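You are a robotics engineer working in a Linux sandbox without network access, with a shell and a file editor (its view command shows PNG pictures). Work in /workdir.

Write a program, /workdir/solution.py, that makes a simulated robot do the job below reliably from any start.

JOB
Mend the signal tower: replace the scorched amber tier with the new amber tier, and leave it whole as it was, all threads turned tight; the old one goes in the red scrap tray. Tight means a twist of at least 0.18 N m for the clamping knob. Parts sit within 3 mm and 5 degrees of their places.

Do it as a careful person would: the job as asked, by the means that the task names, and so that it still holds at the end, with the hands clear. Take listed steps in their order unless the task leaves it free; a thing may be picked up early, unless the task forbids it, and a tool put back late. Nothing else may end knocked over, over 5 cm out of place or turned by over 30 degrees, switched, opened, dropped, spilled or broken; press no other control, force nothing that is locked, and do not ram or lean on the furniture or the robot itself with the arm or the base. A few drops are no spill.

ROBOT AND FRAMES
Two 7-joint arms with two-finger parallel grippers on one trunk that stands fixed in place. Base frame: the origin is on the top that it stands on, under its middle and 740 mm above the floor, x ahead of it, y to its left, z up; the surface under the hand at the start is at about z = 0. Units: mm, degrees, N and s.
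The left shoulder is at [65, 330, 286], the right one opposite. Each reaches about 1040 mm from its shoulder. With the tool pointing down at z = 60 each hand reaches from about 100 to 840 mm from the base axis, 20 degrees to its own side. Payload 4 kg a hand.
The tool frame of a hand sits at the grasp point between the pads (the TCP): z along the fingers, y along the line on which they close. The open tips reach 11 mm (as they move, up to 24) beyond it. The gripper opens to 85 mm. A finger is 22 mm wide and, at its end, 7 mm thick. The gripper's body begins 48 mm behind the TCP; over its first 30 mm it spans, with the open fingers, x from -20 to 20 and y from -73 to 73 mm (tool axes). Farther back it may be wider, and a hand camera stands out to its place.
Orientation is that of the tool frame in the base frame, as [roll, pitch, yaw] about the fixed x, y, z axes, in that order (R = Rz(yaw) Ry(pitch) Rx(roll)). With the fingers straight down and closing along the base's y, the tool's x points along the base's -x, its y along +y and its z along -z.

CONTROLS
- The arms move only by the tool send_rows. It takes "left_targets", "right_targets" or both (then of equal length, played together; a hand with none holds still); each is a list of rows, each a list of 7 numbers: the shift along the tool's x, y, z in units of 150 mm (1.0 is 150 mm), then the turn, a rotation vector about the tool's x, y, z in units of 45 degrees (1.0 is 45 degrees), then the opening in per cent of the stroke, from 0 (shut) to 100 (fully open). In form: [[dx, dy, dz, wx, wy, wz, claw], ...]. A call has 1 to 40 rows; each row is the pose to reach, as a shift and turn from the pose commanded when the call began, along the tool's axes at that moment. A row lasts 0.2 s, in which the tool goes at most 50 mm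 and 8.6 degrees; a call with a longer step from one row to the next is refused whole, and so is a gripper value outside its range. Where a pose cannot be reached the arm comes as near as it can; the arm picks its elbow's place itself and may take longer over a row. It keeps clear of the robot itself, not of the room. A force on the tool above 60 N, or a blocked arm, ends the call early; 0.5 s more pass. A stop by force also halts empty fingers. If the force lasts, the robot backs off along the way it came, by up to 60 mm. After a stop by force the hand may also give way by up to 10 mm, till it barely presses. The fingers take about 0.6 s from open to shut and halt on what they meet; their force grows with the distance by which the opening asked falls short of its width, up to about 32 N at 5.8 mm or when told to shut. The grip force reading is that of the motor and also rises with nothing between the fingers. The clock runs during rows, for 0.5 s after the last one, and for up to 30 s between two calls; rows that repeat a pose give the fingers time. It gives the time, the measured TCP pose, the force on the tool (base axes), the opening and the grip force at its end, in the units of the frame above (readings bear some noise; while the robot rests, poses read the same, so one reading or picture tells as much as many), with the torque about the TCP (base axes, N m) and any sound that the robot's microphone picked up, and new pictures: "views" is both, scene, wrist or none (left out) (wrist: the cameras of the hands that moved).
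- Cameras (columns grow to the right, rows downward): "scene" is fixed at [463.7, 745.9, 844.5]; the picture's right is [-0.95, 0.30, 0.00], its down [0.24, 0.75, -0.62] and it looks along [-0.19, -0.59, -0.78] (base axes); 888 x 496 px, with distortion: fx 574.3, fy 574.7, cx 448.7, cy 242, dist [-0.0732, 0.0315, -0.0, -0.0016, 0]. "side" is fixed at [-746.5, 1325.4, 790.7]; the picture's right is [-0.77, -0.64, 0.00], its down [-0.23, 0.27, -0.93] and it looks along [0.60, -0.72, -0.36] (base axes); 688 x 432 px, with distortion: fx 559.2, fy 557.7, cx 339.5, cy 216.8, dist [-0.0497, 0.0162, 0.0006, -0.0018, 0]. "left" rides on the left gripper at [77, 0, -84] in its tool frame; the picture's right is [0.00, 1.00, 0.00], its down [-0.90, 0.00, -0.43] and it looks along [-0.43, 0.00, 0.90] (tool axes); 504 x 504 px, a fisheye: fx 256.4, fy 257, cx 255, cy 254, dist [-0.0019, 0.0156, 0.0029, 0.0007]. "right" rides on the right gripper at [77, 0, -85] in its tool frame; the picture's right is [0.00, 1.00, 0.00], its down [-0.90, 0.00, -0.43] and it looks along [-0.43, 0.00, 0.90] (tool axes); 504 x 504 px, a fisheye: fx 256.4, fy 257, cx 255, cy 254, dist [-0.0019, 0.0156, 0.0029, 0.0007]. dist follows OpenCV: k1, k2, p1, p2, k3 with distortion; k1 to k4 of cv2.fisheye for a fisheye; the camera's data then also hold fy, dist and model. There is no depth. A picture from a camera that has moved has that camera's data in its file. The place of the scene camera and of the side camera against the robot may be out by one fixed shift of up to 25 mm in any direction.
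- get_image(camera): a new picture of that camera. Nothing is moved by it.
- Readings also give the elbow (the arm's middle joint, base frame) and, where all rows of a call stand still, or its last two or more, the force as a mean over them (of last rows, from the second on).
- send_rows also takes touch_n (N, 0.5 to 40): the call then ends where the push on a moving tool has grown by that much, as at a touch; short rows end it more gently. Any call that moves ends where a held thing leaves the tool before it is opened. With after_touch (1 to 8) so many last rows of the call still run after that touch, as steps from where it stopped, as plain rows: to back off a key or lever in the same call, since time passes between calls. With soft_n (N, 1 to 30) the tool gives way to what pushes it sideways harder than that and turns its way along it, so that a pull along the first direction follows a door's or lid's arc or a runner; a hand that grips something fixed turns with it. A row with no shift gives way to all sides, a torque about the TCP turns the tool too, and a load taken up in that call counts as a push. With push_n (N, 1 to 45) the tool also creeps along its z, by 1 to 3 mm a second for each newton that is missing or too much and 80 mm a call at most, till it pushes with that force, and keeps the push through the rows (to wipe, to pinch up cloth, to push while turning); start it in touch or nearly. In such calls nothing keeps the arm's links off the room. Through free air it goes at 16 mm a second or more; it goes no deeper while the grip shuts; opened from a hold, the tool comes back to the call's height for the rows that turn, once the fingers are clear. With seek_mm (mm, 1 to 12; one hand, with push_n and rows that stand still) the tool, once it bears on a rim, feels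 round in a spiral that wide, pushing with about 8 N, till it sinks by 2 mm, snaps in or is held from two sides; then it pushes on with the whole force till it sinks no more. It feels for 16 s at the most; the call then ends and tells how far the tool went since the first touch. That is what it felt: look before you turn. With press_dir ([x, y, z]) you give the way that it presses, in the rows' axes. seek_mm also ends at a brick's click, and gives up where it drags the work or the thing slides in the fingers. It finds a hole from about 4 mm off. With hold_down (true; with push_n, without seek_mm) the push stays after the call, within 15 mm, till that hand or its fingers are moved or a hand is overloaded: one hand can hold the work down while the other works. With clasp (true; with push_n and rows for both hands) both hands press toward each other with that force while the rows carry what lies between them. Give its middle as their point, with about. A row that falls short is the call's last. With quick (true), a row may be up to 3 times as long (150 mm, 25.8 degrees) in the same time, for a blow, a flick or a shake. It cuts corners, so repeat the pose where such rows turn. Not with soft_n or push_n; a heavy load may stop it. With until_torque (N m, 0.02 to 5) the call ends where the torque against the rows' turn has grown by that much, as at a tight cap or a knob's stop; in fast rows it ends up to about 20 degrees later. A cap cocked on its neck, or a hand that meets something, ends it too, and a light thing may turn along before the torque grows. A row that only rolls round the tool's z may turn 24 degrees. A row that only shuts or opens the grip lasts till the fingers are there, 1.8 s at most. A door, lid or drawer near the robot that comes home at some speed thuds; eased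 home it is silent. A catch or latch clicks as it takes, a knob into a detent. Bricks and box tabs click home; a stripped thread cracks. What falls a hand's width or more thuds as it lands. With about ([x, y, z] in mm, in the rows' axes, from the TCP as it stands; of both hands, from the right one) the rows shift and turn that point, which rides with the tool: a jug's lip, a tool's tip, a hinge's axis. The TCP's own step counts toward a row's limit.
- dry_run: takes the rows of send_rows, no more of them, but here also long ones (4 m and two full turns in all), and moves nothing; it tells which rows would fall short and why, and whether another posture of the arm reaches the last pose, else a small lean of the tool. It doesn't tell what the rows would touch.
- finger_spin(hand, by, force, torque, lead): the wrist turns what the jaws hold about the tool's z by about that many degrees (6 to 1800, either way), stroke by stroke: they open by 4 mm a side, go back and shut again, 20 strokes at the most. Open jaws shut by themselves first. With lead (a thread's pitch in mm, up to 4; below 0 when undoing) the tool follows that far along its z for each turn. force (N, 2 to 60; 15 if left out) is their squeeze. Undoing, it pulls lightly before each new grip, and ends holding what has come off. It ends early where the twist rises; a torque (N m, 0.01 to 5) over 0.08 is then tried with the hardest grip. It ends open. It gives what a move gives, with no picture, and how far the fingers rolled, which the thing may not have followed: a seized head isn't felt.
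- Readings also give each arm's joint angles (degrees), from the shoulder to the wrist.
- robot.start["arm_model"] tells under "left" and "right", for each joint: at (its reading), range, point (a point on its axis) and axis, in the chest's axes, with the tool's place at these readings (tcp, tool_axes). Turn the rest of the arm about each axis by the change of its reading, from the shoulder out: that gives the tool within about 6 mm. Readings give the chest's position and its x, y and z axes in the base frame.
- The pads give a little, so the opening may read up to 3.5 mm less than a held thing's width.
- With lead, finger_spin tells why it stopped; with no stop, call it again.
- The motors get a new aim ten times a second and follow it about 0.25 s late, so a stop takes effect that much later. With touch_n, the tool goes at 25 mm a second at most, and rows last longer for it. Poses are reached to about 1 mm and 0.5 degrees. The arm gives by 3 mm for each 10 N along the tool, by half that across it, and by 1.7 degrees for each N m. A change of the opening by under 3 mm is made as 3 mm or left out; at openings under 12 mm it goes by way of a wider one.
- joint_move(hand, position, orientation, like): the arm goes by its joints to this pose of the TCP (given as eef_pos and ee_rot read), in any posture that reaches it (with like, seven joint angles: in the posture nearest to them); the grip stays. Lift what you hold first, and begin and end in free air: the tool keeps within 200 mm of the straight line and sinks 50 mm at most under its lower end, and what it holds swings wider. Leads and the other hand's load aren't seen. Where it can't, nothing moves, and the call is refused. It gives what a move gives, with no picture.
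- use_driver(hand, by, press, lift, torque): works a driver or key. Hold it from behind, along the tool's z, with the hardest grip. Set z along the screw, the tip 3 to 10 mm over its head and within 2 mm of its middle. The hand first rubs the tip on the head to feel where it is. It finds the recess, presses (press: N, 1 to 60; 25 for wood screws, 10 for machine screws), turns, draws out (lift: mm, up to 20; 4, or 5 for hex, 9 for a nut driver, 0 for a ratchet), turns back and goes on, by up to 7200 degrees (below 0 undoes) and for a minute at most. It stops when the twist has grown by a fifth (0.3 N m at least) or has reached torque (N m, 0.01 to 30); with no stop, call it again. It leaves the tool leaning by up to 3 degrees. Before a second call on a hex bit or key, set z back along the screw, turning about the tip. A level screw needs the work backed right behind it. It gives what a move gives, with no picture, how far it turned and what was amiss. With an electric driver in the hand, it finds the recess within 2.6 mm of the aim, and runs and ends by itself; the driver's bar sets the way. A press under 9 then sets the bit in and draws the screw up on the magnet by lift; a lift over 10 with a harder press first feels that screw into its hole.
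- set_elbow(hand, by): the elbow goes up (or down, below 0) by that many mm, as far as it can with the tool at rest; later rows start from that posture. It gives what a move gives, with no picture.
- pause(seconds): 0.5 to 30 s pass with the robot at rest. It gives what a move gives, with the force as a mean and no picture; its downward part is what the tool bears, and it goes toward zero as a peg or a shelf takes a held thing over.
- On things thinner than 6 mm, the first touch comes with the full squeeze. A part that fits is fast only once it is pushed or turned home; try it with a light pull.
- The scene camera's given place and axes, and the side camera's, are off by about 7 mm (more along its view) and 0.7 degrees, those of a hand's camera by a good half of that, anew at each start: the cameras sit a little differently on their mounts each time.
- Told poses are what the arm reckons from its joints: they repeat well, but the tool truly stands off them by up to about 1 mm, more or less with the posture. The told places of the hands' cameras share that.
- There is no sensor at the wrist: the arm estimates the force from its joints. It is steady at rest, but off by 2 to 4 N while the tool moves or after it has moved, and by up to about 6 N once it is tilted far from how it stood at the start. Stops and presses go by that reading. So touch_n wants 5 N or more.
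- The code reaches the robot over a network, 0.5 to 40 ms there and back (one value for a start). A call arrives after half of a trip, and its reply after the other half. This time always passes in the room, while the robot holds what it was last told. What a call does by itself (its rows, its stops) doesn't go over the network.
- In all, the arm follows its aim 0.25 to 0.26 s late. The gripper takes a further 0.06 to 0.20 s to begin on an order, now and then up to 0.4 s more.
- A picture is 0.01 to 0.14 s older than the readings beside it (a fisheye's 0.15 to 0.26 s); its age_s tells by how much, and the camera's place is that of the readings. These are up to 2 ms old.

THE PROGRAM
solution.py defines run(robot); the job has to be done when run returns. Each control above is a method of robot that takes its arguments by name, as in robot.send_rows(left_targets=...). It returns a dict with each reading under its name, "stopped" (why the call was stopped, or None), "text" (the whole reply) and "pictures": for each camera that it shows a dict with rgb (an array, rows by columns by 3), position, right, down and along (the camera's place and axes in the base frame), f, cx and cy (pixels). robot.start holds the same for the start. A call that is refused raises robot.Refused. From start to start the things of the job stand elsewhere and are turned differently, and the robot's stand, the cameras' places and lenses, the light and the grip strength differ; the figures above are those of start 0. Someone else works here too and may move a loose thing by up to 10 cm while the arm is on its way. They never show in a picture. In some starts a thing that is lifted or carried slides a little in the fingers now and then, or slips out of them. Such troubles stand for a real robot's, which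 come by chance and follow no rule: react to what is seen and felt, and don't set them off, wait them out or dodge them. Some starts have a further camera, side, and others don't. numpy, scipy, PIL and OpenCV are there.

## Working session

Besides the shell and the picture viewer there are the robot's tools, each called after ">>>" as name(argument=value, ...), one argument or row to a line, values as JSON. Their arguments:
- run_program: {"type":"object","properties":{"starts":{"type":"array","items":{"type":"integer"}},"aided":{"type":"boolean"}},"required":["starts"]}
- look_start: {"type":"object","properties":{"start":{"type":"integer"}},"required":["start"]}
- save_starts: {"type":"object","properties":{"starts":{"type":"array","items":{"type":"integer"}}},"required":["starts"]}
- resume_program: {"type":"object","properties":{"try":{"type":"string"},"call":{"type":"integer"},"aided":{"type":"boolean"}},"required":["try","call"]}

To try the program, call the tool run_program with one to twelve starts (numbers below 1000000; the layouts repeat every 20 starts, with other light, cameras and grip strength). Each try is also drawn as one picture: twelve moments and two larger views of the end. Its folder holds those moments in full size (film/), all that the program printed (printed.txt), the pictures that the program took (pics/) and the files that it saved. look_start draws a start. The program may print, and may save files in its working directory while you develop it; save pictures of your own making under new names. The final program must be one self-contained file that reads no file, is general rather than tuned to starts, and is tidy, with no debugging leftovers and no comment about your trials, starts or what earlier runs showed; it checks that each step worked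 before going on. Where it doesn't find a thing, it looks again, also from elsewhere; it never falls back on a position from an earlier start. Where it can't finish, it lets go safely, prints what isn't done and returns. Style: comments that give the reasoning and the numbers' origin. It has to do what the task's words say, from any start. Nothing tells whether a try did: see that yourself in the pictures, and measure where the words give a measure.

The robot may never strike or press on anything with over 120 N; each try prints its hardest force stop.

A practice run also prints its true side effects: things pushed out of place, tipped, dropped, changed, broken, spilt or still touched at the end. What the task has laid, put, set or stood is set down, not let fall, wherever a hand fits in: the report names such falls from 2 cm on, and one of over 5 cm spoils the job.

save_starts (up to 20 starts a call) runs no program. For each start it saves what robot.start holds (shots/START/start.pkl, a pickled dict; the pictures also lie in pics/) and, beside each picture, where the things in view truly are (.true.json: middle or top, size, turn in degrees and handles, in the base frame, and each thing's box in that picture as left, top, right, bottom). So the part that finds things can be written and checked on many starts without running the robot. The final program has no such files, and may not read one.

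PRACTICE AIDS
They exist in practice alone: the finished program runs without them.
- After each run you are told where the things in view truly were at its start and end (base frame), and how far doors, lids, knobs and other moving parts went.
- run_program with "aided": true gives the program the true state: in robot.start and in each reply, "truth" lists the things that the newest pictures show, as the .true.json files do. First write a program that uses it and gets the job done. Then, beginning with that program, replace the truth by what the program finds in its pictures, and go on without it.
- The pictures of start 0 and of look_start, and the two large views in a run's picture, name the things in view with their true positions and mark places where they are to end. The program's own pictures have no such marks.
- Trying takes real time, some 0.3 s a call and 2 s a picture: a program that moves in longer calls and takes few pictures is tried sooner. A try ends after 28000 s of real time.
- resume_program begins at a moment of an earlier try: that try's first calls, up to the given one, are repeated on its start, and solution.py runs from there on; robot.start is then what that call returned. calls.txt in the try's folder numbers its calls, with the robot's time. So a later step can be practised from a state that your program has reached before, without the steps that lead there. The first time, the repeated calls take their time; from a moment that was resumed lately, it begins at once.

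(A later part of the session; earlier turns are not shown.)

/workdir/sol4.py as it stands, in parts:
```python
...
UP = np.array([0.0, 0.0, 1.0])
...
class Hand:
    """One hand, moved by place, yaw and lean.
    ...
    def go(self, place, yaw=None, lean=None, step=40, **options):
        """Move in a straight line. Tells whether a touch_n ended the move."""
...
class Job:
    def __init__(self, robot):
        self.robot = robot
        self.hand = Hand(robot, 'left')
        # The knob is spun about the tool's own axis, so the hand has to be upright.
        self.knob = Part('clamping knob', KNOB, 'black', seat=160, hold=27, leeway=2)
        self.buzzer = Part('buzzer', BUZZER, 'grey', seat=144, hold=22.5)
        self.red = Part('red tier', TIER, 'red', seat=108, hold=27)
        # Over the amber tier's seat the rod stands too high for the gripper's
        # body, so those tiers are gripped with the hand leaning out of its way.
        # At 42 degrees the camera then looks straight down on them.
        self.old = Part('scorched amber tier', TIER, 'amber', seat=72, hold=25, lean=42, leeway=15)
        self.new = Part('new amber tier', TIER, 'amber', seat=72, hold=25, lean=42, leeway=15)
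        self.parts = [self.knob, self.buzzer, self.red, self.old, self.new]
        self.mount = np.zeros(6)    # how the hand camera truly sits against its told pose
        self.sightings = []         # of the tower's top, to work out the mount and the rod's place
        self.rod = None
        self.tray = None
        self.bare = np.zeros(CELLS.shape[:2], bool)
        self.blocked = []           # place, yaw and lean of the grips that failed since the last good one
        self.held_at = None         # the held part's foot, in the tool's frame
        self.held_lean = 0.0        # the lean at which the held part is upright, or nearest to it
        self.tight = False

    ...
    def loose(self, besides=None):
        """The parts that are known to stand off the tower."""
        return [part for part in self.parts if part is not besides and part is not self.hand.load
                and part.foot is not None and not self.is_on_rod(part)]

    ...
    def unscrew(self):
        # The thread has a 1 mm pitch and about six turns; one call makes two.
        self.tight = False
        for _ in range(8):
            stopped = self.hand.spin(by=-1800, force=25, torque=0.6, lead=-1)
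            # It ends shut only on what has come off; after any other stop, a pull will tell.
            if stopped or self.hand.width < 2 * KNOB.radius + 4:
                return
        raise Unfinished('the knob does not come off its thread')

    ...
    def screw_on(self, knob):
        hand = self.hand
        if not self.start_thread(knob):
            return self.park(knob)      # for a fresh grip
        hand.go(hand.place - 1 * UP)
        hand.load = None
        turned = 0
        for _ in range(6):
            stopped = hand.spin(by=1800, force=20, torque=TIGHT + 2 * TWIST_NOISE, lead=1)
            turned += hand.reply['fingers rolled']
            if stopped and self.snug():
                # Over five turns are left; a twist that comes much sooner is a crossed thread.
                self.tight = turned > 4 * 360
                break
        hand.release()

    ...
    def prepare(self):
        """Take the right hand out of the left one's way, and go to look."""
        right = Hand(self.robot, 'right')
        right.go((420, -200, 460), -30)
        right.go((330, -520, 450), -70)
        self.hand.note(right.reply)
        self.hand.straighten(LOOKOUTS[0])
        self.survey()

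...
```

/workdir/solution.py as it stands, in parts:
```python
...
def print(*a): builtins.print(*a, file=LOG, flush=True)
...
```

>>> run_program(
  starts=[60512,60700,60701,60702,60711,60713,60714,60715,60716,60717,60718,60719],
  aided=true,
)

```text
start 60512: the program ran to its end; ended at 800 s after 342 calls; force stops 0; side effects: none; picture: runs/044_start60512/film.png
truly, at the start (base frame, mm): green tier middle [365.0, 380.0, 54.0], turned -90.0 degrees; amber tier middle [277.0, 355.0, 18.0], turned 18.0 degrees; red tier middle [365.0, 380.0, 126.0], turned -90.0 degrees; buzzer middle [365.0, 380.0, 152.0], turned -90.0 degrees; clamping knob middle [365.0, 380.0, 172.0], turned -90.0 degrees; scorched amber tier middle [365.0, 380.0, 90.0], turned -90.0 degrees; red scrap tray top [365.0, 570.0, 4.0], turned -90.0 degrees; black plug middle [346.0, -75.0, 6.0], turned 179.0 degrees; red plug middle [308.0, -5.0, 6.0], turned 179.0 degrees; yellow plug middle [270.0, -90.0, 6.0], turned 179.0 degrees; blue plug middle [232.0, 35.0, 6.0], turned 179.0 degrees; wiring chart middle [684.0, -230.0, 133.0], turned -90.0 degrees
truly, at the end (base frame, mm): green tier middle [365.0, 380.0, 54.0], turned -90.0 degrees; amber tier middle [365.0, 380.0, 90.0], turned 9.0 degrees; red tier middle [365.0, 380.0, 126.0], turned -90.0 degrees; buzzer middle [365.0, 379.0, 152.0], turned 101.0 degrees; clamping knob middle [365.0, 380.0, 172.0], turned 160.0 degrees; scorched amber tier middle [366.0, 571.0, 22.0], turned -60.0 degrees; red scrap tray top [365.0, 570.0, 4.0], turned -90.0 degrees; scrap tray middle [365.0, 570.0, 15.0], turned -90.0 degrees; tower leaflet middle [635.0, 482.0, 133.0], turned -95.0 degrees
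INJECT drop buzzer [349.5 292.7 225. ]
buzzer: it is not between the fingers
buzzer: it has moved
buzzer: it has moved
The knob resists with 0.47 N m.
The tower is mended, and the scorched tier is in the tray.

start 60700: the program ran to its end; ended at 903 s after 341 calls; force stops 0; side effects: none; picture: runs/044_start60700/film.png
truly, at the start (base frame, mm): green tier middle [365.0, 230.0, 54.0], turned -90.0 degrees; amber tier middle [216.0, 42.0, 18.0], turned 136.0 degrees; red tier middle [365.0, 230.0, 126.0], turned -90.0 degrees; buzzer middle [365.0, 230.0, 152.0], turned -90.0 degrees; clamping knob middle [365.0, 230.0, 172.0], turned -90.0 degrees; scorched amber tier middle [365.0, 230.0, 90.0], turned -90.0 degrees; red scrap tray top [365.0, 420.0, 4.0], turned -90.0 degrees; tower leaflet middle [588.0, 188.0, 133.0], turned -80.0 degrees; red plug middle [308.0, -155.0, 6.0], turned 179.0 degrees; blue plug middle [232.0, -115.0, 6.0], turned 179.0 degrees; black plug middle [346.0, -225.0, 6.0], turned 179.0 degrees; scrap tray middle [365.0, 420.0, 15.0], turned -90.0 degrees; yellow plug middle [270.0, -240.0, 6.0], turned 179.0 degrees
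truly, at the end (base frame, mm): green tier middle [365.0, 230.0, 54.0], turned -90.0 degrees; amber tier middle [366.0, 230.0, 90.0], turned 109.0 degrees; red tier middle [365.0, 230.0, 126.0], turned -90.0 degrees; buzzer middle [365.0, 230.0, 152.0], turned -80.0 degrees; clamping knob middle [365.0, 230.0, 172.0], turned -19.0 degrees; scorched amber tier middle [365.0, 420.0, 22.0], turned -60.0 degrees; red scrap tray top [365.0, 420.0, 4.0], turned -90.0 degrees; tower leaflet middle [588.0, 188.0, 133.0], turned -80.0 degrees; scrap tray middle [365.0, 420.0, 15.0], turned -90.0 degrees
INJECT drop buzzer [365.6 229.8 199.2]
buzzer: it is not between the fingers
INJECT drop new amber tier [290.7 136.2 225. ]
new amber tier: it is not between the fingers
The knob resists with 0.39 N m.
The tower is mended, and the scorched tier is in the tray.

start 60701: the program ran to its end; ended at 972 s after 395 calls; force stops 0; side effects: none; picture: runs/044_start60701/film.png
truly, at the start (base frame, mm): green tier middle [365.0, 230.0, 54.0], turned -90.0 degrees; amber tier middle [258.0, 121.0, 18.0], turned 45.0 degrees; red tier middle [365.0, 230.0, 126.0], turned -90.0 degrees; buzzer middle [365.0, 230.0, 152.0], turned -90.0 degrees; clamping knob middle [365.0, 230.0, 172.0], turned -90.0 degrees; scorched amber tier middle [365.0, 230.0, 90.0], turned -90.0 degrees; red scrap tray top [365.0, 420.0, 4.0], turned -90.0 degrees; red plug middle [308.0, -155.0, 6.0], turned 179.0 degrees; blue plug middle [232.0, -115.0, 6.0], turned 179.0 degrees; tower leaflet middle [613.0, 257.0, 133.0], turned -82.0 degrees; scrap tray middle [365.0, 420.0, 15.0], turned -90.0 degrees; black plug middle [346.0, -225.0, 6.0], turned 179.0 degrees
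truly, at the end (base frame, mm): green tier middle [365.0, 230.0, 54.0], turned -90.0 degrees; amber tier middle [365.0, 230.0, 90.0], turned 46.0 degrees; red tier middle [365.0, 230.0, 126.0], turned -126.0 degrees; buzzer middle [365.0, 230.0, 152.0], turned -100.0 degrees; clamping knob middle [365.0, 230.0, 172.0], turned -75.0 degrees; scorched amber tier middle [365.0, 420.0, 22.0], turned -60.0 degrees; red scrap tray top [365.0, 420.0, 4.0], turned -90.0 degrees; tower leaflet middle [613.0, 257.0, 133.0], turned -82.0 degrees; scrap tray middle [365.0, 420.0, 15.0], turned -90.0 degrees
INJECT drop clamping knob [390.2 164.1 225.5]
clamping knob: it is not between the fingers
clamping knob: it is not seen where it was
clamping knob: the arm fell short
clamping knob: it is not between the fingers
red tier: it is not seen where it was
INJECT drop buzzer [335.7  56.2  54.8]
buzzer: it is not between the fingers
buzzer: it has moved
The knob resists with 0.74 N m.
The tower is mended, and the scorched tier is in the tray.

start 60702: the program ran to its end; ended at 1039 s after 376 calls; force stops 0; side effects: none; picture: runs/044_start60702/film.png
truly, at the start (base frame, mm): green tier middle [365.0, 180.0, 54.0], turned -90.0 degrees; amber tier middle [253.0, 61.0, 18.0], turned 160.0 degrees; red tier middle [365.0, 180.0, 126.0], turned -90.0 degrees; buzzer middle [365.0, 180.0, 152.0], turned -90.0 degrees; clamping knob middle [365.0, 180.0, 172.0], turned -90.0 degrees; scorched amber tier middle [365.0, 180.0, 90.0], turned -90.0 degrees; red scrap tray top [365.0, 370.0, 4.0], turned -90.0 degrees; scrap tray middle [365.0, 370.0, 15.0], turned -90.0 degrees
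truly, at the end (base frame, mm): green tier middle [366.0, 180.0, 54.0], turned -90.0 degrees; amber tier middle [365.0, 180.0, 90.0], turned 160.0 degrees; red tier middle [365.0, 180.0, 126.0], turned -75.0 degrees; buzzer middle [366.0, 180.0, 152.0], turned -90.0 degrees; clamping knob middle [365.0, 180.0, 172.0], turned 73.0 degrees; scorched amber tier middle [365.0, 371.0, 22.0], turned -60.0 degrees; red scrap tray top [365.0, 370.0, 4.0], turned -90.0 degrees; tower leaflet middle [617.0, 283.0, 133.0], turned -101.0 degrees; scrap tray middle [365.0, 370.0, 15.0], turned -90.0 degrees
INJECT drop red tier [365.1 178.9 167.3]
red tier: it is not between the fingers
INJECT drop clamping knob [390.3 112.3 225.4]
clamping knob: it is not between the fingers
clamping knob: the fingers met something on the way down
clamping knob: it is not seen where it was
The knob resists with 0.43 N m.
The tower is mended, and the scorched tier is in the tray.

start 60711: the program ran to its end; ended at 763 s after 315 calls; force stops 0; side effects: none; picture: runs/044_start60711/film.png
truly, at the start (base frame, mm): green tier middle [365.0, 180.0, 54.0], turned -90.0 degrees; amber tier middle [404.0, 18.0, 18.0], turned 50.0 degrees; red tier middle [365.0, 180.0, 126.0], turned -90.0 degrees; buzzer middle [365.0, 180.0, 152.0], turned -90.0 degrees; clamping knob middle [365.0, 180.0, 172.0], turned -90.0 degrees; scorched amber tier middle [365.0, 180.0, 90.0], turned -90.0 degrees; red scrap tray top [365.0, 370.0, 4.0], turned -90.0 degrees; tower leaflet middle [611.0, 220.0, 133.0], turned -81.0 degrees; scrap tray middle [365.0, 370.0, 15.0], turned -90.0 degrees; red plug middle [308.0, -205.0, 6.0], turned 179.0 degrees
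truly, at the end (base frame, mm): green tier middle [365.0, 180.0, 54.0], turned -90.0 degrees; amber tier middle [365.0, 180.0, 90.0], turned 50.0 degrees; red tier middle [365.0, 180.0, 126.0], turned -79.0 degrees; buzzer middle [365.0, 179.0, 152.0], turned -91.0 degrees; clamping knob middle [365.0, 180.0, 172.0], turned -22.0 degrees; scorched amber tier middle [364.0, 370.0, 22.0], turned -60.0 degrees; red scrap tray top [365.0, 370.0, 4.0], turned -90.0 degrees; tower leaflet middle [611.0, 220.0, 133.0], turned -81.0 degrees; scrap tray middle [365.0, 370.0, 15.0], turned -90.0 degrees
INJECT drop scorched amber tier [365.7 179.5 128.4]
scorched amber tier: it is not between the fingers
INJECT drop buzzer [290.   99.5 225.2]
buzzer: it is not between the fingers
The knob resists with 0.54 N m.
The tower is mended, and the scorched tier is in the tray.

start 60713: the program ran to its end; ended at 877 s after 351 calls; force stops 0; side effects: none; picture: runs/044_start60713/film.png
truly, at the start (base frame, mm): green tier middle [365.0, 180.0, 54.0], turned -90.0 degrees; amber tier middle [293.0, 86.0, 18.0], turned -33.0 degrees; red tier middle [365.0, 180.0, 126.0], turned -90.0 degrees; buzzer middle [365.0, 180.0, 152.0], turned -90.0 degrees; clamping knob middle [365.0, 180.0, 172.0], turned -90.0 degrees; scorched amber tier middle [365.0, 180.0, 90.0], turned -90.0 degrees; red scrap tray top [365.0, 370.0, 4.0], turned -90.0 degrees; tower leaflet middle [650.0, 73.0, 133.0], turned -99.0 degrees; scrap tray middle [365.0, 370.0, 15.0], turned -90.0 degrees; red tape gun middle [304.0, 704.0, 29.0], turned 10.0 degrees; blue plug middle [232.0, -165.0, 6.0], turned 179.0 degrees; red plug middle [308.0, -205.0, 6.0], turned 179.0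 degrees
truly, at the end (base frame, mm): green tier middle [366.0, 180.0, 54.0], turned -90.0 degrees; amber tier middle [365.0, 181.0, 90.0], turned -23.0 degrees; red tier middle [366.0, 180.0, 126.0], turned -83.0 degrees; buzzer middle [365.0, 180.0, 152.0], turned -71.0 degrees; clamping knob middle [365.0, 180.0, 172.0], turned -27.0 degrees; scorched amber tier middle [365.0, 370.0, 22.0], turned -60.0 degrees; red scrap tray top [365.0, 370.0, 4.0], turned -90.0 degrees; scrap tray middle [365.0, 370.0, 15.0], turned -90.0 degrees; tower leaflet middle [650.0, 73.0, 133.0], turned -99.0 degrees
INJECT drop buzzer [427.7 215.6 225. ]
buzzer: it is not between the fingers
INJECT drop red tier [334.1  -5.2  59.3]
red tier: it is not between the fingers
The knob resists with 0.31 N m.
The tower is mended, and the scorched tier is in the tray.

start 60714: the program ran to its end; ended at 791 s after 339 calls; force stops 0; side effects: none; picture: runs/044_start60714/film.png
truly, at the start (base frame, mm): green tier middle [365.0, 230.0, 54.0], turned -90.0 degrees; amber tier middle [420.0, 10.0, 18.0], turned 7.0 degrees; red tier middle [365.0, 230.0, 126.0], turned -90.0 degrees; buzzer middle [365.0, 230.0, 152.0], turned -90.0 degrees; clamping knob middle [365.0, 230.0, 172.0], turned -90.0 degrees; scorched amber tier middle [365.0, 230.0, 90.0], turned -90.0 degrees; red scrap tray top [365.0, 420.0, 4.0], turned -90.0 degrees; scrap tray middle [365.0, 420.0, 15.0], turned -90.0 degrees; red plug middle [308.0, -155.0, 6.0], turned 179.0 degrees; blue plug middle [232.0, -115.0, 6.0], turned 179.0 degrees
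truly, at the end (base frame, mm): green tier middle [365.0, 230.0, 54.0], turned -90.0 degrees; amber tier middle [366.0, 230.0, 90.0], turned 7.0 degrees; red tier middle [365.0, 230.0, 126.0], turned -91.0 degrees; buzzer middle [365.0, 230.0, 152.0], turned -90.0 degrees; clamping knob middle [365.0, 230.0, 172.0], turned -23.0 degrees; scorched amber tier middle [366.0, 420.0, 22.0], turned -58.0 degrees; red scrap tray top [365.0, 420.0, 4.0], turned -90.0 degrees; tower leaflet middle [615.0, 300.0, 133.0], turned -81.0 degrees; scrap tray middle [365.0, 420.0, 15.0], turned -90.0 degrees
INJECT drop scorched amber tier [364.1 229.5 225. ]
scorched amber tier: it is not between the fingers
INJECT drop clamping knob [324.4  90.3  59. ]
clamping knob: it is not between the fingers
clamping knob: it has moved
clamping knob: it has moved
The knob resists with 0.40 N m.
The tower is mended, and the scorched tier is in the tray.

start 60715: the program ran to its end; ended at 856 s after 317 calls; force stops 0; side effects: none; picture: runs/044_start60715/film.png
truly, at the start (base frame, mm): green tier middle [365.0, 180.0, 54.0], turned -90.0 degrees; amber tier middle [331.0, 42.0, 18.0], turned 154.0 degrees; red tier middle [365.0, 180.0, 126.0], turned -90.0 degrees; buzzer middle [365.0, 180.0, 152.0], turned -90.0 degrees; clamping knob middle [365.0, 180.0, 172.0], turned -90.0 degrees; scorched amber tier middle [365.0, 180.0, 90.0], turned -90.0 degrees; red scrap tray top [365.0, 370.0, 4.0], turned -90.0 degrees
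truly, at the end (base frame, mm): green tier middle [364.0, 180.0, 54.0], turned -90.0 degrees; amber tier middle [365.0, 180.0, 90.0], turned 129.0 degrees; red tier middle [365.0, 180.0, 126.0], turned -105.0 degrees; buzzer middle [366.0, 179.0, 152.0], turned -90.0 degrees; clamping knob middle [365.0, 180.0, 172.0], turned -21.0 degrees; scorched amber tier middle [365.0, 369.0, 22.0], turned -59.0 degrees; red scrap tray top [365.0, 370.0, 4.0], turned -90.0 degrees; tower leaflet middle [592.0, 286.0, 133.0], turned -81.0 degrees; scrap tray middle [365.0, 370.0, 15.0], turned -90.0 degrees
INJECT drop red tier [406.1 -29.6 225.3]
red tier: it is not between the fingers
INJECT drop new amber tier [329.8  42.7  56.8]
new amber tier: it is not between the fingers
The knob resists with 0.36 N m.
The tower is mended, and the scorched tier is in the tray.

start 60716: the program ran to its end; ended at 817 s after 318 calls; force stops 0; side effects: none; picture: runs/044_start60716/film.png
truly, at the start (base frame, mm): green tier middle [365.0, 230.0, 54.0], turned -90.0 degrees; amber tier middle [324.0, 121.0, 18.0], turned -46.0 degrees; red tier middle [365.0, 230.0, 126.0], turned -90.0 degrees; buzzer middle [365.0, 230.0, 152.0], turned -90.0 degrees; clamping knob middle [365.0, 230.0, 172.0], turned -90.0 degrees; scorched amber tier middle [365.0, 230.0, 90.0], turned -90.0 degrees; red scrap tray top [365.0, 420.0, 4.0], turned -90.0 degrees
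truly, at the end (base frame, mm): green tier middle [365.0, 230.0, 54.0], turned -90.0 degrees; amber tier middle [366.0, 230.0, 90.0], turned -36.0 degrees; red tier middle [365.0, 231.0, 126.0], turned -90.0 degrees; buzzer middle [365.0, 231.0, 152.0], turned -89.0 degrees; clamping knob middle [365.0, 230.0, 172.0], turned 129.0 degrees; scorched amber tier middle [364.0, 419.0, 22.0], turned -60.0 degrees; red scrap tray top [365.0, 420.0, 4.0], turned -90.0 degrees; tower leaflet middle [606.0, 233.0, 133.0], turned -83.0 degrees; scrap tray middle [365.0, 420.0, 15.0], turned -90.0 degrees
INJECT drop clamping knob [365.6 230.6 233.1]
clamping knob: it is not between the fingers
INJECT drop red tier [311.3 136.1 225.1]
red tier: it is not between the fingers
The knob resists with 0.47 N m.
The tower is mended, and the scorched tier is in the tray.

start 60717: the program ran to its end; ended at 835 s after 346 calls; force stops 0; side effects: none; picture: runs/044_start60717/film.png
truly, at the start (base frame, mm): green tier middle [365.0, 280.0, 54.0], turned -90.0 degrees; amber tier middle [260.0, 351.0, 18.0], turned 161.0 degrees; red tier middle [365.0, 280.0, 126.0], turned -90.0 degrees; buzzer middle [365.0, 280.0, 152.0], turned -90.0 degrees; clamping knob middle [365.0, 280.0, 172.0], turned -90.0 degrees; scorched amber tier middle [365.0, 280.0, 90.0], turned -90.0 degrees; red scrap tray top [365.0, 470.0, 4.0], turned -90.0 degrees; red plug middle [308.0, -105.0, 6.0], turned 179.0 degrees; tower leaflet middle [644.0, 257.0, 133.0], turned -80.0 degrees; black plug middle [346.0, -175.0, 6.0], turned 179.0 degrees; blue plug middle [232.0, -65.0, 6.0], turned 179.0 degrees; scrap tray middle [365.0, 470.0, 15.0], turned -90.0 degrees
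truly, at the end (base frame, mm): green tier middle [366.0, 280.0, 54.0], turned -90.0 degrees; amber tier middle [365.0, 280.0, 90.0], turned -168.0 degrees; red tier middle [365.0, 281.0, 126.0], turned -90.0 degrees; buzzer middle [366.0, 280.0, 152.0], turned -70.0 degrees; clamping knob middle [365.0, 280.0, 172.0], turned -39.0 degrees; scorched amber tier middle [366.0, 470.0, 22.0], turned -60.0 degrees; red scrap tray top [365.0, 470.0, 4.0], turned -90.0 degrees; tower leaflet middle [644.0, 257.0, 133.0], turned -80.0 degrees; scrap tray middle [365.0, 470.0, 15.0], turned -90.0 degrees
INJECT drop buzzer [320.8 140.2 225. ]
buzzer: it is not between the fingers
INJECT drop new amber tier [313.1 316.8 224.7]
new amber tier: it is not between the fingers
The knob resists with 0.30 N m.
The tower is mended, and the scorched tier is in the tray.

start 60718: the program ran to its end; ended at 803 s after 323 calls; force stops 0; side effects: none; picture: runs/044_start60718/film.png
truly, at the start (base frame, mm): green tier middle [365.0, 380.0, 54.0], turned -90.0 degrees; amber tier middle [225.0, 341.0, 18.0], turned -175.0 degrees; red tier middle [365.0, 380.0, 126.0], turned -90.0 degrees; buzzer middle [365.0, 380.0, 152.0], turned -90.0 degrees; clamping knob middle [365.0, 380.0, 172.0], turned -90.0 degrees; scorched amber tier middle [365.0, 380.0, 90.0], turned -90.0 degrees; red scrap tray top [365.0, 570.0, 4.0], turned -90.0 degrees; red plug middle [308.0, -5.0, 6.0], turned 179.0 degrees; black plug middle [346.0, -75.0, 6.0], turned 179.0 degrees; blue plug middle [232.0, 35.0, 6.0], turned 179.0 degrees; tower leaflet middle [564.0, 446.0, 133.0], turned -89.0 degrees; yellow plug middle [270.0, -90.0, 6.0], turned 179.0 degrees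; scrap tray middle [365.0, 570.0, 15.0], turned -90.0 degrees
truly, at the end (base frame, mm): green tier middle [366.0, 380.0, 54.0], turned -90.0 degrees; amber tier middle [365.0, 379.0, 90.0], turned -175.0 degrees; red tier middle [365.0, 381.0, 126.0], turned -90.0 degrees; buzzer middle [365.0, 380.0, 152.0], turned -151.0 degrees; clamping knob middle [365.0, 380.0, 172.0], turned 150.0 degrees; scorched amber tier middle [366.0, 571.0, 22.0], turned -109.0 degrees; red scrap tray top [365.0, 570.0, 4.0], turned -90.0 degrees; tower leaflet middle [564.0, 446.0, 133.0], turned -89.0 degrees; scrap tray middle [365.0, 570.0, 15.0], turned -90.0 degrees
INJECT drop scorched amber tier [365.6 378.5 225.1]
scorched amber tier: it is not between the fingers
INJECT drop buzzer [365.1 263.9 224.5]
buzzer: it is not between the fingers
The knob resists with 0.51 N m.
The tower is mended, and the scorched tier is in the tray.

start 60719: the program ran to its end; ended at 949 s after 371 calls; force stops 0; side effects: none; picture: runs/044_start60719/film.png
truly, at the start (base frame, mm): green tier middle [365.0, 180.0, 54.0], turned -90.0 degrees; amber tier middle [429.0, 255.0, 18.0], turned 83.0 degrees; red tier middle [365.0, 180.0, 126.0], turned -90.0 degrees; buzzer middle [365.0, 180.0, 152.0], turned -90.0 degrees; clamping knob middle [365.0, 180.0, 172.0], turned -90.0 degrees; scorched amber tier middle [365.0, 180.0, 90.0], turned -90.0 degrees; red scrap tray top [365.0, 370.0, 4.0], turned -90.0 degrees; scrap tray middle [365.0, 370.0, 15.0], turned -90.0 degrees; tower leaflet middle [630.0, 295.0, 133.0], turned -101.0 degrees; red tape gun middle [304.0, 704.0, 29.0], turned 10.0 degrees
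truly, at the end (base frame, mm): green tier middle [366.0, 181.0, 54.0], turned -89.0 degrees; amber tier middle [366.0, 180.0, 90.0], turned -54.0 degrees; red tier middle [366.0, 180.0, 126.0], turned -149.0 degrees; buzzer middle [365.0, 179.0, 152.0], turned 167.0 degrees; clamping knob middle [365.0, 180.0, 172.0], turned 70.0 degrees; scorched amber tier middle [364.0, 372.0, 22.0], turned -59.0 degrees; red scrap tray top [364.0, 373.0, 4.0], turned -89.0 degrees; tower leaflet middle [630.0, 295.0, 133.0], turned -101.0 degrees; scrap tray middle [364.0, 373.0, 15.0], turned -89.0 degrees
INJECT drop red tier [434.7  99.8 224.7]
red tier: it is not between the fingers
INJECT drop new amber tier [396.8 216.9 224.4]
new amber tier: it is not between the fingers
clamping knob: the arm fell short
The knob resists with 0.51 N m.
The tower is mended, and the scorched tier is in the tray.
```

```bash
cd /workdir; python3 - <<'E'
s=open('sol4.py').read()
def rep(a,b):
    global s
    assert s.count(a)==1,(a,s.count(a))
    s=s.replace(a,b)
rep("""        # The knob is spun about the tool's own axis, so the hand has to be upright.
""","""        # The seats add up from below: 36 mm for the base and for each tier, 16 for the buzzer.
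        # The knob is spun about the tool's own axis, so the hand has to be upright.
""")
rep("""        # The thread has a 1 mm pitch and about six turns; one call makes two.
""","""        # The thread has a 1 mm pitch and about six turns; one call makes two.
        # Up to 0.6 N m, about all that the pads can pass on, is allowed to break it loose.
""")
rep("""        hand.go(hand.place - 1 * UP)
        hand.load = None
""","""        hand.go(hand.place - 1 * UP)    # take the pull off the thread
        hand.load = None                # from here on the jaws open between strokes
""")
rep("""        right = Hand(self.robot, 'right')
""","""        right = Hand(self.robot, 'right')
        # It stays at about its first height, far above the table, and ends on its own side.
""")
open('sol4.py','w').write(s)
E
grep -n -A8 "def screw_on" sol4.py; grep -n -A8 "def prepare" sol4.py; python3 - <<'E'
import ast
a=ast.dump(ast.parse(open('/workdir/sol4.py').read())); b=ast.dump(ast.parse(open('/workdir/v/sol4_044.py').read())); print('same code',a==b)
E
cp sol4.py solution.py; python3 -c "import solution"; grep -n -E "open\(|pickle|truth|import " solution.py
```

```text
1142:    def screw_on(self, knob):
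1143-        hand = self.hand
1144-        if not self.start_thread(knob):
1145-            return self.park(knob)      # for a fresh grip
1146-        hand.go(hand.place - 1 * UP)    # take the pull off the thread
1147-        hand.load = None                # from here on the jaws open between strokes
1148-        turned = 0
1149-        for _ in range(6):
1150-            stopped = hand.spin(by=1800, force=20, torque=TIGHT + 2 * TWIST_NOISE, lead=1)
1203:    def prepare(self):
1204-        """Take the right hand out of the left one's way, and go to look."""
1205-        right = Hand(self.robot, 'right')
1206-        # It stays at about its first height, far above the table, and ends on its own side.
1207-        right.go((420, -200, 460), -30)
1208-        right.go((330, -520, 450), -70)
1209-        self.hand.note(right.reply)
1210-        self.hand.straighten(LOOKOUTS[0])
1211-        self.survey()
same code True
15:import contextlib
16:import copy
18:import cv2
19:import numpy as np
20:from scipy.optimize import least_squares
21:from scipy.spatial.transform import Rotation
```

>>> run_program(
  starts=[70000,70001,70002,70003,70004,70005,70006,70007,70008,70009,70010,70011],
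)

```text
start 70000: the program ran to its end; ended at 737 s after 297 calls; force stops 0; side effects: none; picture: runs/045_start70000/film.png
truly, at the start (base frame, mm): green tier middle [365.0, 230.0, 54.0], turned -90.0 degrees; amber tier middle [216.0, 42.0, 18.0], turned 136.0 degrees; red tier middle [365.0, 230.0, 126.0], turned -90.0 degrees; buzzer middle [365.0, 230.0, 152.0], turned -90.0 degrees; clamping knob middle [365.0, 230.0, 172.0], turned -90.0 degrees; scorched amber tier middle [365.0, 230.0, 90.0], turned -90.0 degrees; red scrap tray top [365.0, 420.0, 4.0], turned -90.0 degrees; tower leaflet middle [588.0, 188.0, 133.0], turned -80.0 degrees; scrap tray middle [365.0, 420.0, 15.0], turned -90.0 degrees; red tape gun middle [304.0, 754.0, 29.0], turned 10.0 degrees; red plug middle [308.0, -155.0, 6.0], turned 180.0 degrees
truly, at the end (base frame, mm): green tier middle [365.0, 230.0, 54.0], turned -90.0 degrees; amber tier middle [365.0, 230.0, 90.0], turned 111.0 degrees; red tier middle [366.0, 230.0, 126.0], turned -90.0 degrees; buzzer middle [366.0, 230.0, 152.0], turned -80.0 degrees; clamping knob middle [365.0, 230.0, 172.0], turned -19.0 degrees; scorched amber tier middle [365.0, 421.0, 22.0], turned -107.0 degrees; red scrap tray top [365.0, 420.0, 4.0], turned -90.0 degrees; tower leaflet middle [588.0, 188.0, 133.0], turned -80.0 degrees; scrap tray middle [365.0, 420.0, 15.0], turned -90.0 degrees
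new amber tier: it is not seen where it was
The knob resists with 0.40 N m.
The tower is mended, and the scorched tier is in the tray.

start 70001: the program ran to its end; ended at 728 s after 281 calls; force stops 0; side effects: none; picture: runs/045_start70001/film.png
truly, at the start (base frame, mm): green tier middle [365.0, 230.0, 54.0], turned -90.0 degrees; amber tier middle [258.0, 121.0, 18.0], turned 45.0 degrees; red tier middle [365.0, 230.0, 126.0], turned -90.0 degrees; buzzer middle [365.0, 230.0, 152.0], turned -90.0 degrees; clamping knob middle [365.0, 230.0, 172.0], turned -90.0 degrees; scorched amber tier middle [365.0, 230.0, 90.0], turned -90.0 degrees; red scrap tray top [365.0, 420.0, 4.0], turned -90.0 degrees; scrap tray middle [365.0, 420.0, 15.0], turned -90.0 degrees; red plug middle [308.0, -155.0, 6.0], turned 179.0 degrees; blue plug middle [232.0, -115.0, 6.0], turned 179.0 degrees
truly, at the end (base frame, mm): green tier middle [366.0, 230.0, 54.0], turned -90.0 degrees; amber tier middle [365.0, 230.0, 90.0], turned 45.0 degrees; red tier middle [366.0, 230.0, 126.0], turned -96.0 degrees; buzzer middle [365.0, 230.0, 152.0], turned -90.0 degrees; clamping knob middle [365.0, 230.0, 172.0], turned -33.0 degrees; scorched amber tier middle [366.0, 420.0, 22.0], turned -60.0 degrees; red scrap tray top [365.0, 420.0, 4.0], turned -90.0 degrees; tower leaflet middle [613.0, 257.0, 133.0], turned -82.0 degrees; scrap tray middle [365.0, 420.0, 15.0], turned -90.0 degrees
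The knob resists with 0.45 N m.
The tower is mended, and the scorched tier is in the tray.

start 70002: the program ran to its end; ended at 715 s after 276 calls; force stops 0; side effects: none; picture: runs/045_start70002/film.png
truly, at the start (base frame, mm): green tier middle [365.0, 180.0, 54.0], turned -90.0 degrees; amber tier middle [253.0, 61.0, 18.0], turned 160.0 degrees; red tier middle [365.0, 180.0, 126.0], turned -90.0 degrees; buzzer middle [365.0, 180.0, 152.0], turned -90.0 degrees; clamping knob middle [365.0, 180.0, 172.0], turned -90.0 degrees; scorched amber tier middle [365.0, 180.0, 90.0], turned -90.0 degrees; red scrap tray top [365.0, 370.0, 4.0], turned -90.0 degrees; blue plug middle [232.0, -165.0, 6.0], turned 179.0 degrees; red plug middle [308.0, -205.0, 6.0], turned 179.0 degrees; tower leaflet middle [617.0, 283.0, 133.0], turned -101.0 degrees; scrap tray middle [365.0, 370.0, 15.0], turned -90.0 degrees
truly, at the end (base frame, mm): green tier middle [365.0, 180.0, 54.0], turned -90.0 degrees; amber tier middle [365.0, 180.0, 90.0], turned 160.0 degrees; red tier middle [366.0, 180.0, 126.0], turned -90.0 degrees; buzzer middle [365.0, 179.0, 152.0], turned -91.0 degrees; clamping knob middle [365.0, 180.0, 172.0], turned -21.0 degrees; scorched amber tier middle [364.0, 370.0, 22.0], turned -61.0 degrees; red scrap tray top [365.0, 370.0, 4.0], turned -90.0 degrees; tower leaflet middle [617.0, 283.0, 133.0], turned -101.0 degrees; scrap tray middle [365.0, 370.0, 15.0], turned -90.0 degrees
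The knob resists with 0.45 N m.
The tower is mended, and the scorched tier is in the tray.

start 70003: the program ran to its end; ended at 722 s after 279 calls; force stops 0; side effects: none; picture: runs/045_start70003/film.png
truly, at the start (base frame, mm): green tier middle [365.0, 280.0, 54.0], turned -90.0 degrees; amber tier middle [410.0, 139.0, 18.0], turned -81.0 degrees; red tier middle [365.0, 280.0, 126.0], turned -90.0 degrees; buzzer middle [365.0, 280.0, 152.0], turned -90.0 degrees; clamping knob middle [365.0, 280.0, 172.0], turned -90.0 degrees; scorched amber tier middle [365.0, 280.0, 90.0], turned -90.0 degrees; red scrap tray top [365.0, 470.0, 4.0], turned -90.0 degrees; red plug middle [308.0, -105.0, 6.0], turned 180.0 degrees; blue plug middle [232.0, -65.0, 6.0], turned 180.0 degrees; black plug middle [346.0, -175.0, 6.0], turned 180.0 degrees; yellow plug middle [270.0, -190.0, 6.0], turned 180.0 degrees; scrap tray middle [365.0, 470.0, 15.0], turned -90.0 degrees
truly, at the end (base frame, mm): green tier middle [365.0, 280.0, 54.0], turned -90.0 degrees; amber tier middle [365.0, 280.0, 90.0], turned -91.0 degrees; red tier middle [365.0, 280.0, 126.0], turned -81.0 degrees; buzzer middle [364.0, 280.0, 152.0], turned -90.0 degrees; clamping knob middle [365.0, 280.0, 172.0], turned -24.0 degrees; scorched amber tier middle [366.0, 470.0, 22.0], turned -60.0 degrees; red scrap tray top [365.0, 470.0, 4.0], turned -90.0 degrees; scrap tray middle [365.0, 470.0, 15.0], turned -90.0 degrees; tower leaflet middle [667.0, 308.0, 133.0], turned -92.0 degrees
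The knob resists with 0.47 N m.
The tower is mended, and the scorched tier is in the tray.

start 70004: the program ran to its end; ended at 745 s after 286 calls; force stops 0; side effects: none; picture: runs/045_start70004/film.png
truly, at the start (base frame, mm): green tier middle [365.0, 180.0, 54.0], turned -90.0 degrees; amber tier middle [296.0, 18.0, 18.0], turned -119.0 degrees; red tier middle [365.0, 180.0, 126.0], turned -90.0 degrees; buzzer middle [365.0, 180.0, 152.0], turned -90.0 degrees; clamping knob middle [365.0, 180.0, 172.0], turned -90.0 degrees; scorched amber tier middle [365.0, 180.0, 90.0], turned -90.0 degrees; red scrap tray top [365.0, 370.0, 4.0], turned -90.0 degrees; tower leaflet middle [571.0, 283.0, 133.0], turned -90.0 degrees; scrap tray middle [365.0, 370.0, 15.0], turned -90.0 degrees; blue plug middle [232.0, -165.0, 6.0], turned 179.0 degrees; red plug middle [308.0, -205.0, 6.0], turned 179.0 degrees; red tape gun middle [304.0, 704.0, 29.0], turned 10.0 degrees
truly, at the end (base frame, mm): green tier middle [366.0, 180.0, 54.0], turned -90.0 degrees; amber tier middle [365.0, 181.0, 90.0], turned -119.0 degrees; red tier middle [366.0, 180.0, 126.0], turned -90.0 degrees; buzzer middle [365.0, 180.0, 152.0], turned -90.0 degrees; clamping knob middle [365.0, 180.0, 172.0], turned -28.0 degrees; scorched amber tier middle [366.0, 369.0, 22.0], turned -61.0 degrees; red scrap tray top [365.0, 370.0, 4.0], turned -90.0 degrees; tower leaflet middle [571.0, 283.0, 133.0], turned -90.0 degrees; scrap tray middle [365.0, 370.0, 15.0], turned -90.0 degrees
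The knob resists with 0.36 N m.
The tower is mended, and the scorched tier is in the tray.

start 70005: the program ran to its end; ended at 715 s after 274 calls; force stops 0; side effects: none; picture: runs/045_start70005/film.png
truly, at the start (base frame, mm): green tier middle [365.0, 180.0, 54.0], turned -90.0 degrees; amber tier middle [248.0, 31.0, 18.0], turned -2.0 degrees; red tier middle [365.0, 180.0, 126.0], turned -90.0 degrees; buzzer middle [365.0, 180.0, 152.0], turned -90.0 degrees; clamping knob middle [365.0, 180.0, 172.0], turned -90.0 degrees; scorched amber tier middle [365.0, 180.0, 90.0], turned -90.0 degrees; red scrap tray top [365.0, 370.0, 4.0], turned -90.0 degrees; scrap tray middle [365.0, 370.0, 15.0], turned -90.0 degrees; red tape gun middle [304.0, 704.0, 29.0], turned 10.0 degrees; tower leaflet middle [611.0, 142.0, 133.0], turned -91.0 degrees
truly, at the end (base frame, mm): green tier middle [366.0, 180.0, 54.0], turned -90.0 degrees; amber tier middle [365.0, 181.0, 90.0], turned -2.0 degrees; red tier middle [365.0, 180.0, 126.0], turned -90.0 degrees; buzzer middle [366.0, 180.0, 152.0], turned -89.0 degrees; clamping knob middle [365.0, 180.0, 172.0], turned -23.0 degrees; scorched amber tier middle [365.0, 371.0, 22.0], turned -60.0 degrees; red scrap tray top [365.0, 370.0, 4.0], turned -90.0 degrees; tower leaflet middle [611.0, 142.0, 133.0], turned -91.0 degrees; scrap tray middle [365.0, 370.0, 15.0], turned -90.0 degrees
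The knob resists with 0.38 N m.
The tower is mended, and the scorched tier is in the tray.

start 70006: the program ran to its end; ended at 740 s after 299 calls; force stops 0; side effects: none; picture: runs/045_start70006/film.png
truly, at the start (base frame, mm): green tier middle [365.0, 180.0, 54.0], turned -90.0 degrees; amber tier middle [447.0, 211.0, 18.0], turned -139.0 degrees; red tier middle [365.0, 180.0, 126.0], turned -90.0 degrees; buzzer middle [365.0, 180.0, 152.0], turned -90.0 degrees; clamping knob middle [365.0, 180.0, 172.0], turned -90.0 degrees; scorched amber tier middle [365.0, 180.0, 90.0], turned -90.0 degrees; red scrap tray top [365.0, 370.0, 4.0], turned -90.0 degrees; tower leaflet middle [623.0, 192.0, 133.0], turned -87.0 degrees; scrap tray middle [365.0, 370.0, 15.0], turned -90.0 degrees
truly, at the end (base frame, mm): green tier middle [366.0, 180.0, 54.0], turned -90.0 degrees; amber tier middle [366.0, 180.0, 90.0], turned 43.0 degrees; red tier middle [366.0, 180.0, 126.0], turned -90.0 degrees; buzzer middle [366.0, 180.0, 152.0], turned -89.0 degrees; clamping knob middle [365.0, 180.0, 172.0], turned -29.0 degrees; scorched amber tier middle [365.0, 368.0, 22.0], turned -60.0 degrees; red scrap tray top [365.0, 370.0, 4.0], turned -90.0 degrees; tower leaflet middle [623.0, 192.0, 133.0], turned -87.0 degrees; scrap tray middle [365.0, 370.0, 15.0], turned -90.0 degrees
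The knob resists with 0.30 N m.
The tower is mended, and the scorched tier is in the tray.

start 70007: the program ran to its end; ended at 711 s after 274 calls; force stops 0; side effects: none; picture: runs/045_start70007/film.png
truly, at the start (base frame, mm): green tier middle [365.0, 180.0, 54.0], turned -90.0 degrees; amber tier middle [328.0, 88.0, 18.0], turned -167.0 degrees; red tier middle [365.0, 180.0, 126.0], turned -90.0 degrees; buzzer middle [365.0, 180.0, 152.0], turned -90.0 degrees; clamping knob middle [365.0, 180.0, 172.0], turned -90.0 degrees; scorched amber tier middle [365.0, 180.0, 90.0], turned -90.0 degrees; red scrap tray top [365.0, 370.0, 4.0], turned -90.0 degrees; tower leaflet middle [652.0, 232.0, 133.0], turned -98.0 degrees; scrap tray middle [365.0, 370.0, 15.0], turned -90.0 degrees
truly, at the end (base frame, mm): green tier middle [366.0, 180.0, 54.0], turned -90.0 degrees; amber tier middle [365.0, 180.0, 90.0], turned -147.0 degrees; red tier middle [365.0, 180.0, 126.0], turned -89.0 degrees; buzzer middle [365.0, 179.0, 152.0], turned -90.0 degrees; clamping knob middle [365.0, 180.0, 172.0], turned -24.0 degrees; scorched amber tier middle [364.0, 370.0, 22.0], turned -60.0 degrees; red scrap tray top [365.0, 370.0, 4.0], turned -90.0 degrees; scrap tray middle [365.0, 370.0, 15.0], turned -90.0 degrees; tower leaflet middle [652.0, 232.0, 133.0], turned -98.0 degrees
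The knob resists with 0.54 N m.
The tower is mended, and the scorched tier is in the tray.

start 70008: the program ran to its end; ended at 734 s after 283 calls; force stops 0; side effects: none; picture: runs/045_start70008/film.png
truly, at the start (base frame, mm): green tier middle [365.0, 280.0, 54.0], turned -90.0 degrees; amber tier middle [386.0, 124.0, 18.0], turned 69.0 degrees; red tier middle [365.0, 280.0, 126.0], turned -90.0 degrees; buzzer middle [365.0, 280.0, 152.0], turned -90.0 degrees; clamping knob middle [365.0, 280.0, 172.0], turned -90.0 degrees; scorched amber tier middle [365.0, 280.0, 90.0], turned -90.0 degrees; red scrap tray top [365.0, 470.0, 4.0], turned -90.0 degrees; tower leaflet middle [603.0, 192.0, 133.0], turned -102.0 degrees; red plug middle [308.0, -105.0, 6.0], turned 180.0 degrees; scrap tray middle [365.0, 470.0, 15.0], turned -90.0 degrees; black plug middle [346.0, -175.0, 6.0], turned 180.0 degrees; blue plug middle [232.0, -65.0, 6.0], turned 180.0 degrees
truly, at the end (base frame, mm): green tier middle [364.0, 280.0, 54.0], turned -90.0 degrees; amber tier middle [365.0, 280.0, 90.0], turned 69.0 degrees; red tier middle [365.0, 280.0, 126.0], turned -90.0 degrees; buzzer middle [365.0, 279.0, 152.0], turned -90.0 degrees; clamping knob middle [365.0, 280.0, 172.0], turned -24.0 degrees; scorched amber tier middle [365.0, 470.0, 22.0], turned -59.0 degrees; red scrap tray top [365.0, 470.0, 4.0], turned -90.0 degrees; tower leaflet middle [603.0, 192.0, 133.0], turned -102.0 degrees; scrap tray middle [365.0, 470.0, 15.0], turned -90.0 degrees
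The knob resists with 0.29 N m.
The tower is mended, and the scorched tier is in the tray.

start 70009: the program ran to its end; ended at 732 s after 297 calls; force stops 0; side effects: none; picture: runs/045_start70009/film.png
truly, at the start (base frame, mm): green tier middle [365.0, 180.0, 54.0], turned -90.0 degrees; amber tier middle [365.0, -19.0, 18.0], turned -144.0 degrees; red tier middle [365.0, 180.0, 126.0], turned -90.0 degrees; buzzer middle [365.0, 180.0, 152.0], turned -90.0 degrees; clamping knob middle [365.0, 180.0, 172.0], turned -90.0 degrees; scorched amber tier middle [365.0, 180.0, 90.0], turned -90.0 degrees; red scrap tray top [365.0, 370.0, 4.0], turned -90.0 degrees; scrap tray middle [365.0, 370.0, 15.0], turned -90.0 degrees; red tape gun middle [304.0, 704.0, 29.0], turned 10.0 degrees
truly, at the end (base frame, mm): green tier middle [365.0, 180.0, 54.0], turned -90.0 degrees; amber tier middle [365.0, 180.0, 90.0], turned -144.0 degrees; red tier middle [366.0, 180.0, 126.0], turned -89.0 degrees; buzzer middle [366.0, 180.0, 152.0], turned -91.0 degrees; clamping knob middle [365.0, 180.0, 172.0], turned -57.0 degrees; scorched amber tier middle [365.0, 369.0, 22.0], turned -60.0 degrees; red scrap tray top [365.0, 370.0, 4.0], turned -90.0 degrees; tower leaflet middle [602.0, 189.0, 133.0], turned -90.0 degrees; scrap tray middle [365.0, 370.0, 15.0], turned -90.0 degrees
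clamping knob: it is not seen where it was
The knob resists with 0.68 N m.
The tower is mended, and the scorched tier is in the tray.

start 70010: the program ran to its end; ended at 712 s after 275 calls; force stops 0; side effects: none; picture: runs/045_start70010/film.png
truly, at the start (base frame, mm): green tier middle [365.0, 180.0, 54.0], turned -90.0 degrees; amber tier middle [210.0, 34.0, 18.0], turned -38.0 degrees; red tier middle [365.0, 180.0, 126.0], turned -90.0 degrees; buzzer middle [365.0, 180.0, 152.0], turned -90.0 degrees; clamping knob middle [365.0, 180.0, 172.0], turned -90.0 degrees; scorched amber tier middle [365.0, 180.0, 90.0], turned -90.0 degrees; red scrap tray top [365.0, 370.0, 4.0], turned -90.0 degrees; tower leaflet middle [549.0, 58.0, 133.0], turned -89.0 degrees; red tape gun middle [304.0, 704.0, 29.0], turned 10.0 degrees; scrap tray middle [365.0, 370.0, 15.0], turned -90.0 degrees
truly, at the end (base frame, mm): green tier middle [365.0, 180.0, 54.0], turned -90.0 degrees; amber tier middle [365.0, 179.0, 90.0], turned -38.0 degrees; red tier middle [366.0, 180.0, 126.0], turned -89.0 degrees; buzzer middle [365.0, 180.0, 152.0], turned -89.0 degrees; clamping knob middle [365.0, 180.0, 172.0], turned -19.0 degrees; scorched amber tier middle [365.0, 370.0, 22.0], turned -110.0 degrees; red scrap tray top [365.0, 370.0, 4.0], turned -90.0 degrees; tower leaflet middle [549.0, 58.0, 133.0], turned -89.0 degrees; scrap tray middle [365.0, 370.0, 15.0], turned -90.0 degrees
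The knob resists with 0.78 N m.
The tower is mended, and the scorched tier is in the tray.

start 70011: the program ran to its end; ended at 988 s after 490 calls; force stops 0; side effects: none; picture: runs/045_start70011/film.png
truly, at the start (base frame, mm): green tier middle [365.0, 180.0, 54.0], turned -90.0 degrees; amber tier middle [404.0, 18.0, 18.0], turned 50.0 degrees; red tier middle [365.0, 180.0, 126.0], turned -90.0 degrees; buzzer middle [365.0, 180.0, 152.0], turned -90.0 degrees; clamping knob middle [365.0, 180.0, 172.0], turned -90.0 degrees; scorched amber tier middle [365.0, 180.0, 90.0], turned -90.0 degrees; red scrap tray top [365.0, 370.0, 4.0], turned -90.0 degrees; tower leaflet middle [611.0, 220.0, 133.0], turned -81.0 degrees; red tape gun middle [304.0, 704.0, 29.0], turned 10.0 degrees; blue plug middle [232.0, -165.0, 6.0], turned 179.0 degrees; red plug middle [308.0, -205.0, 6.0], turned 179.0 degrees; scrap tray middle [365.0, 370.0, 15.0], turned -90.0 degrees
truly, at the end (base frame, mm): green tier middle [366.0, 180.0, 54.0], turned -90.0 degrees; amber tier middle [365.0, 180.0, 90.0], turned 80.0 degrees; red tier middle [366.0, 180.0, 126.0], turned -96.0 degrees; buzzer middle [366.0, 179.0, 152.0], turned -90.0 degrees; clamping knob middle [365.0, 180.0, 172.0], turned 72.0 degrees; scorched amber tier middle [365.0, 370.0, 22.0], turned -60.0 degrees; red scrap tray top [365.0, 370.0, 4.0], turned -90.0 degrees; tower leaflet middle [611.0, 220.0, 133.0], turned -81.0 degrees; scrap tray middle [365.0, 370.0, 15.0], turned -90.0 degrees
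red tier: it is not seen where it was
clamping knob: it is not seen where it was
clamping knob: it is not seen where it was
clamping knob: it is not seen where it was
clamping knob: it is not seen where it was
clamping knob: it has moved
clamping knob: it has moved
clamping knob: it is not seen where it was
The knob resists with 0.61 N m.
The tower is mended, and the scorched tier is in the tray.
```

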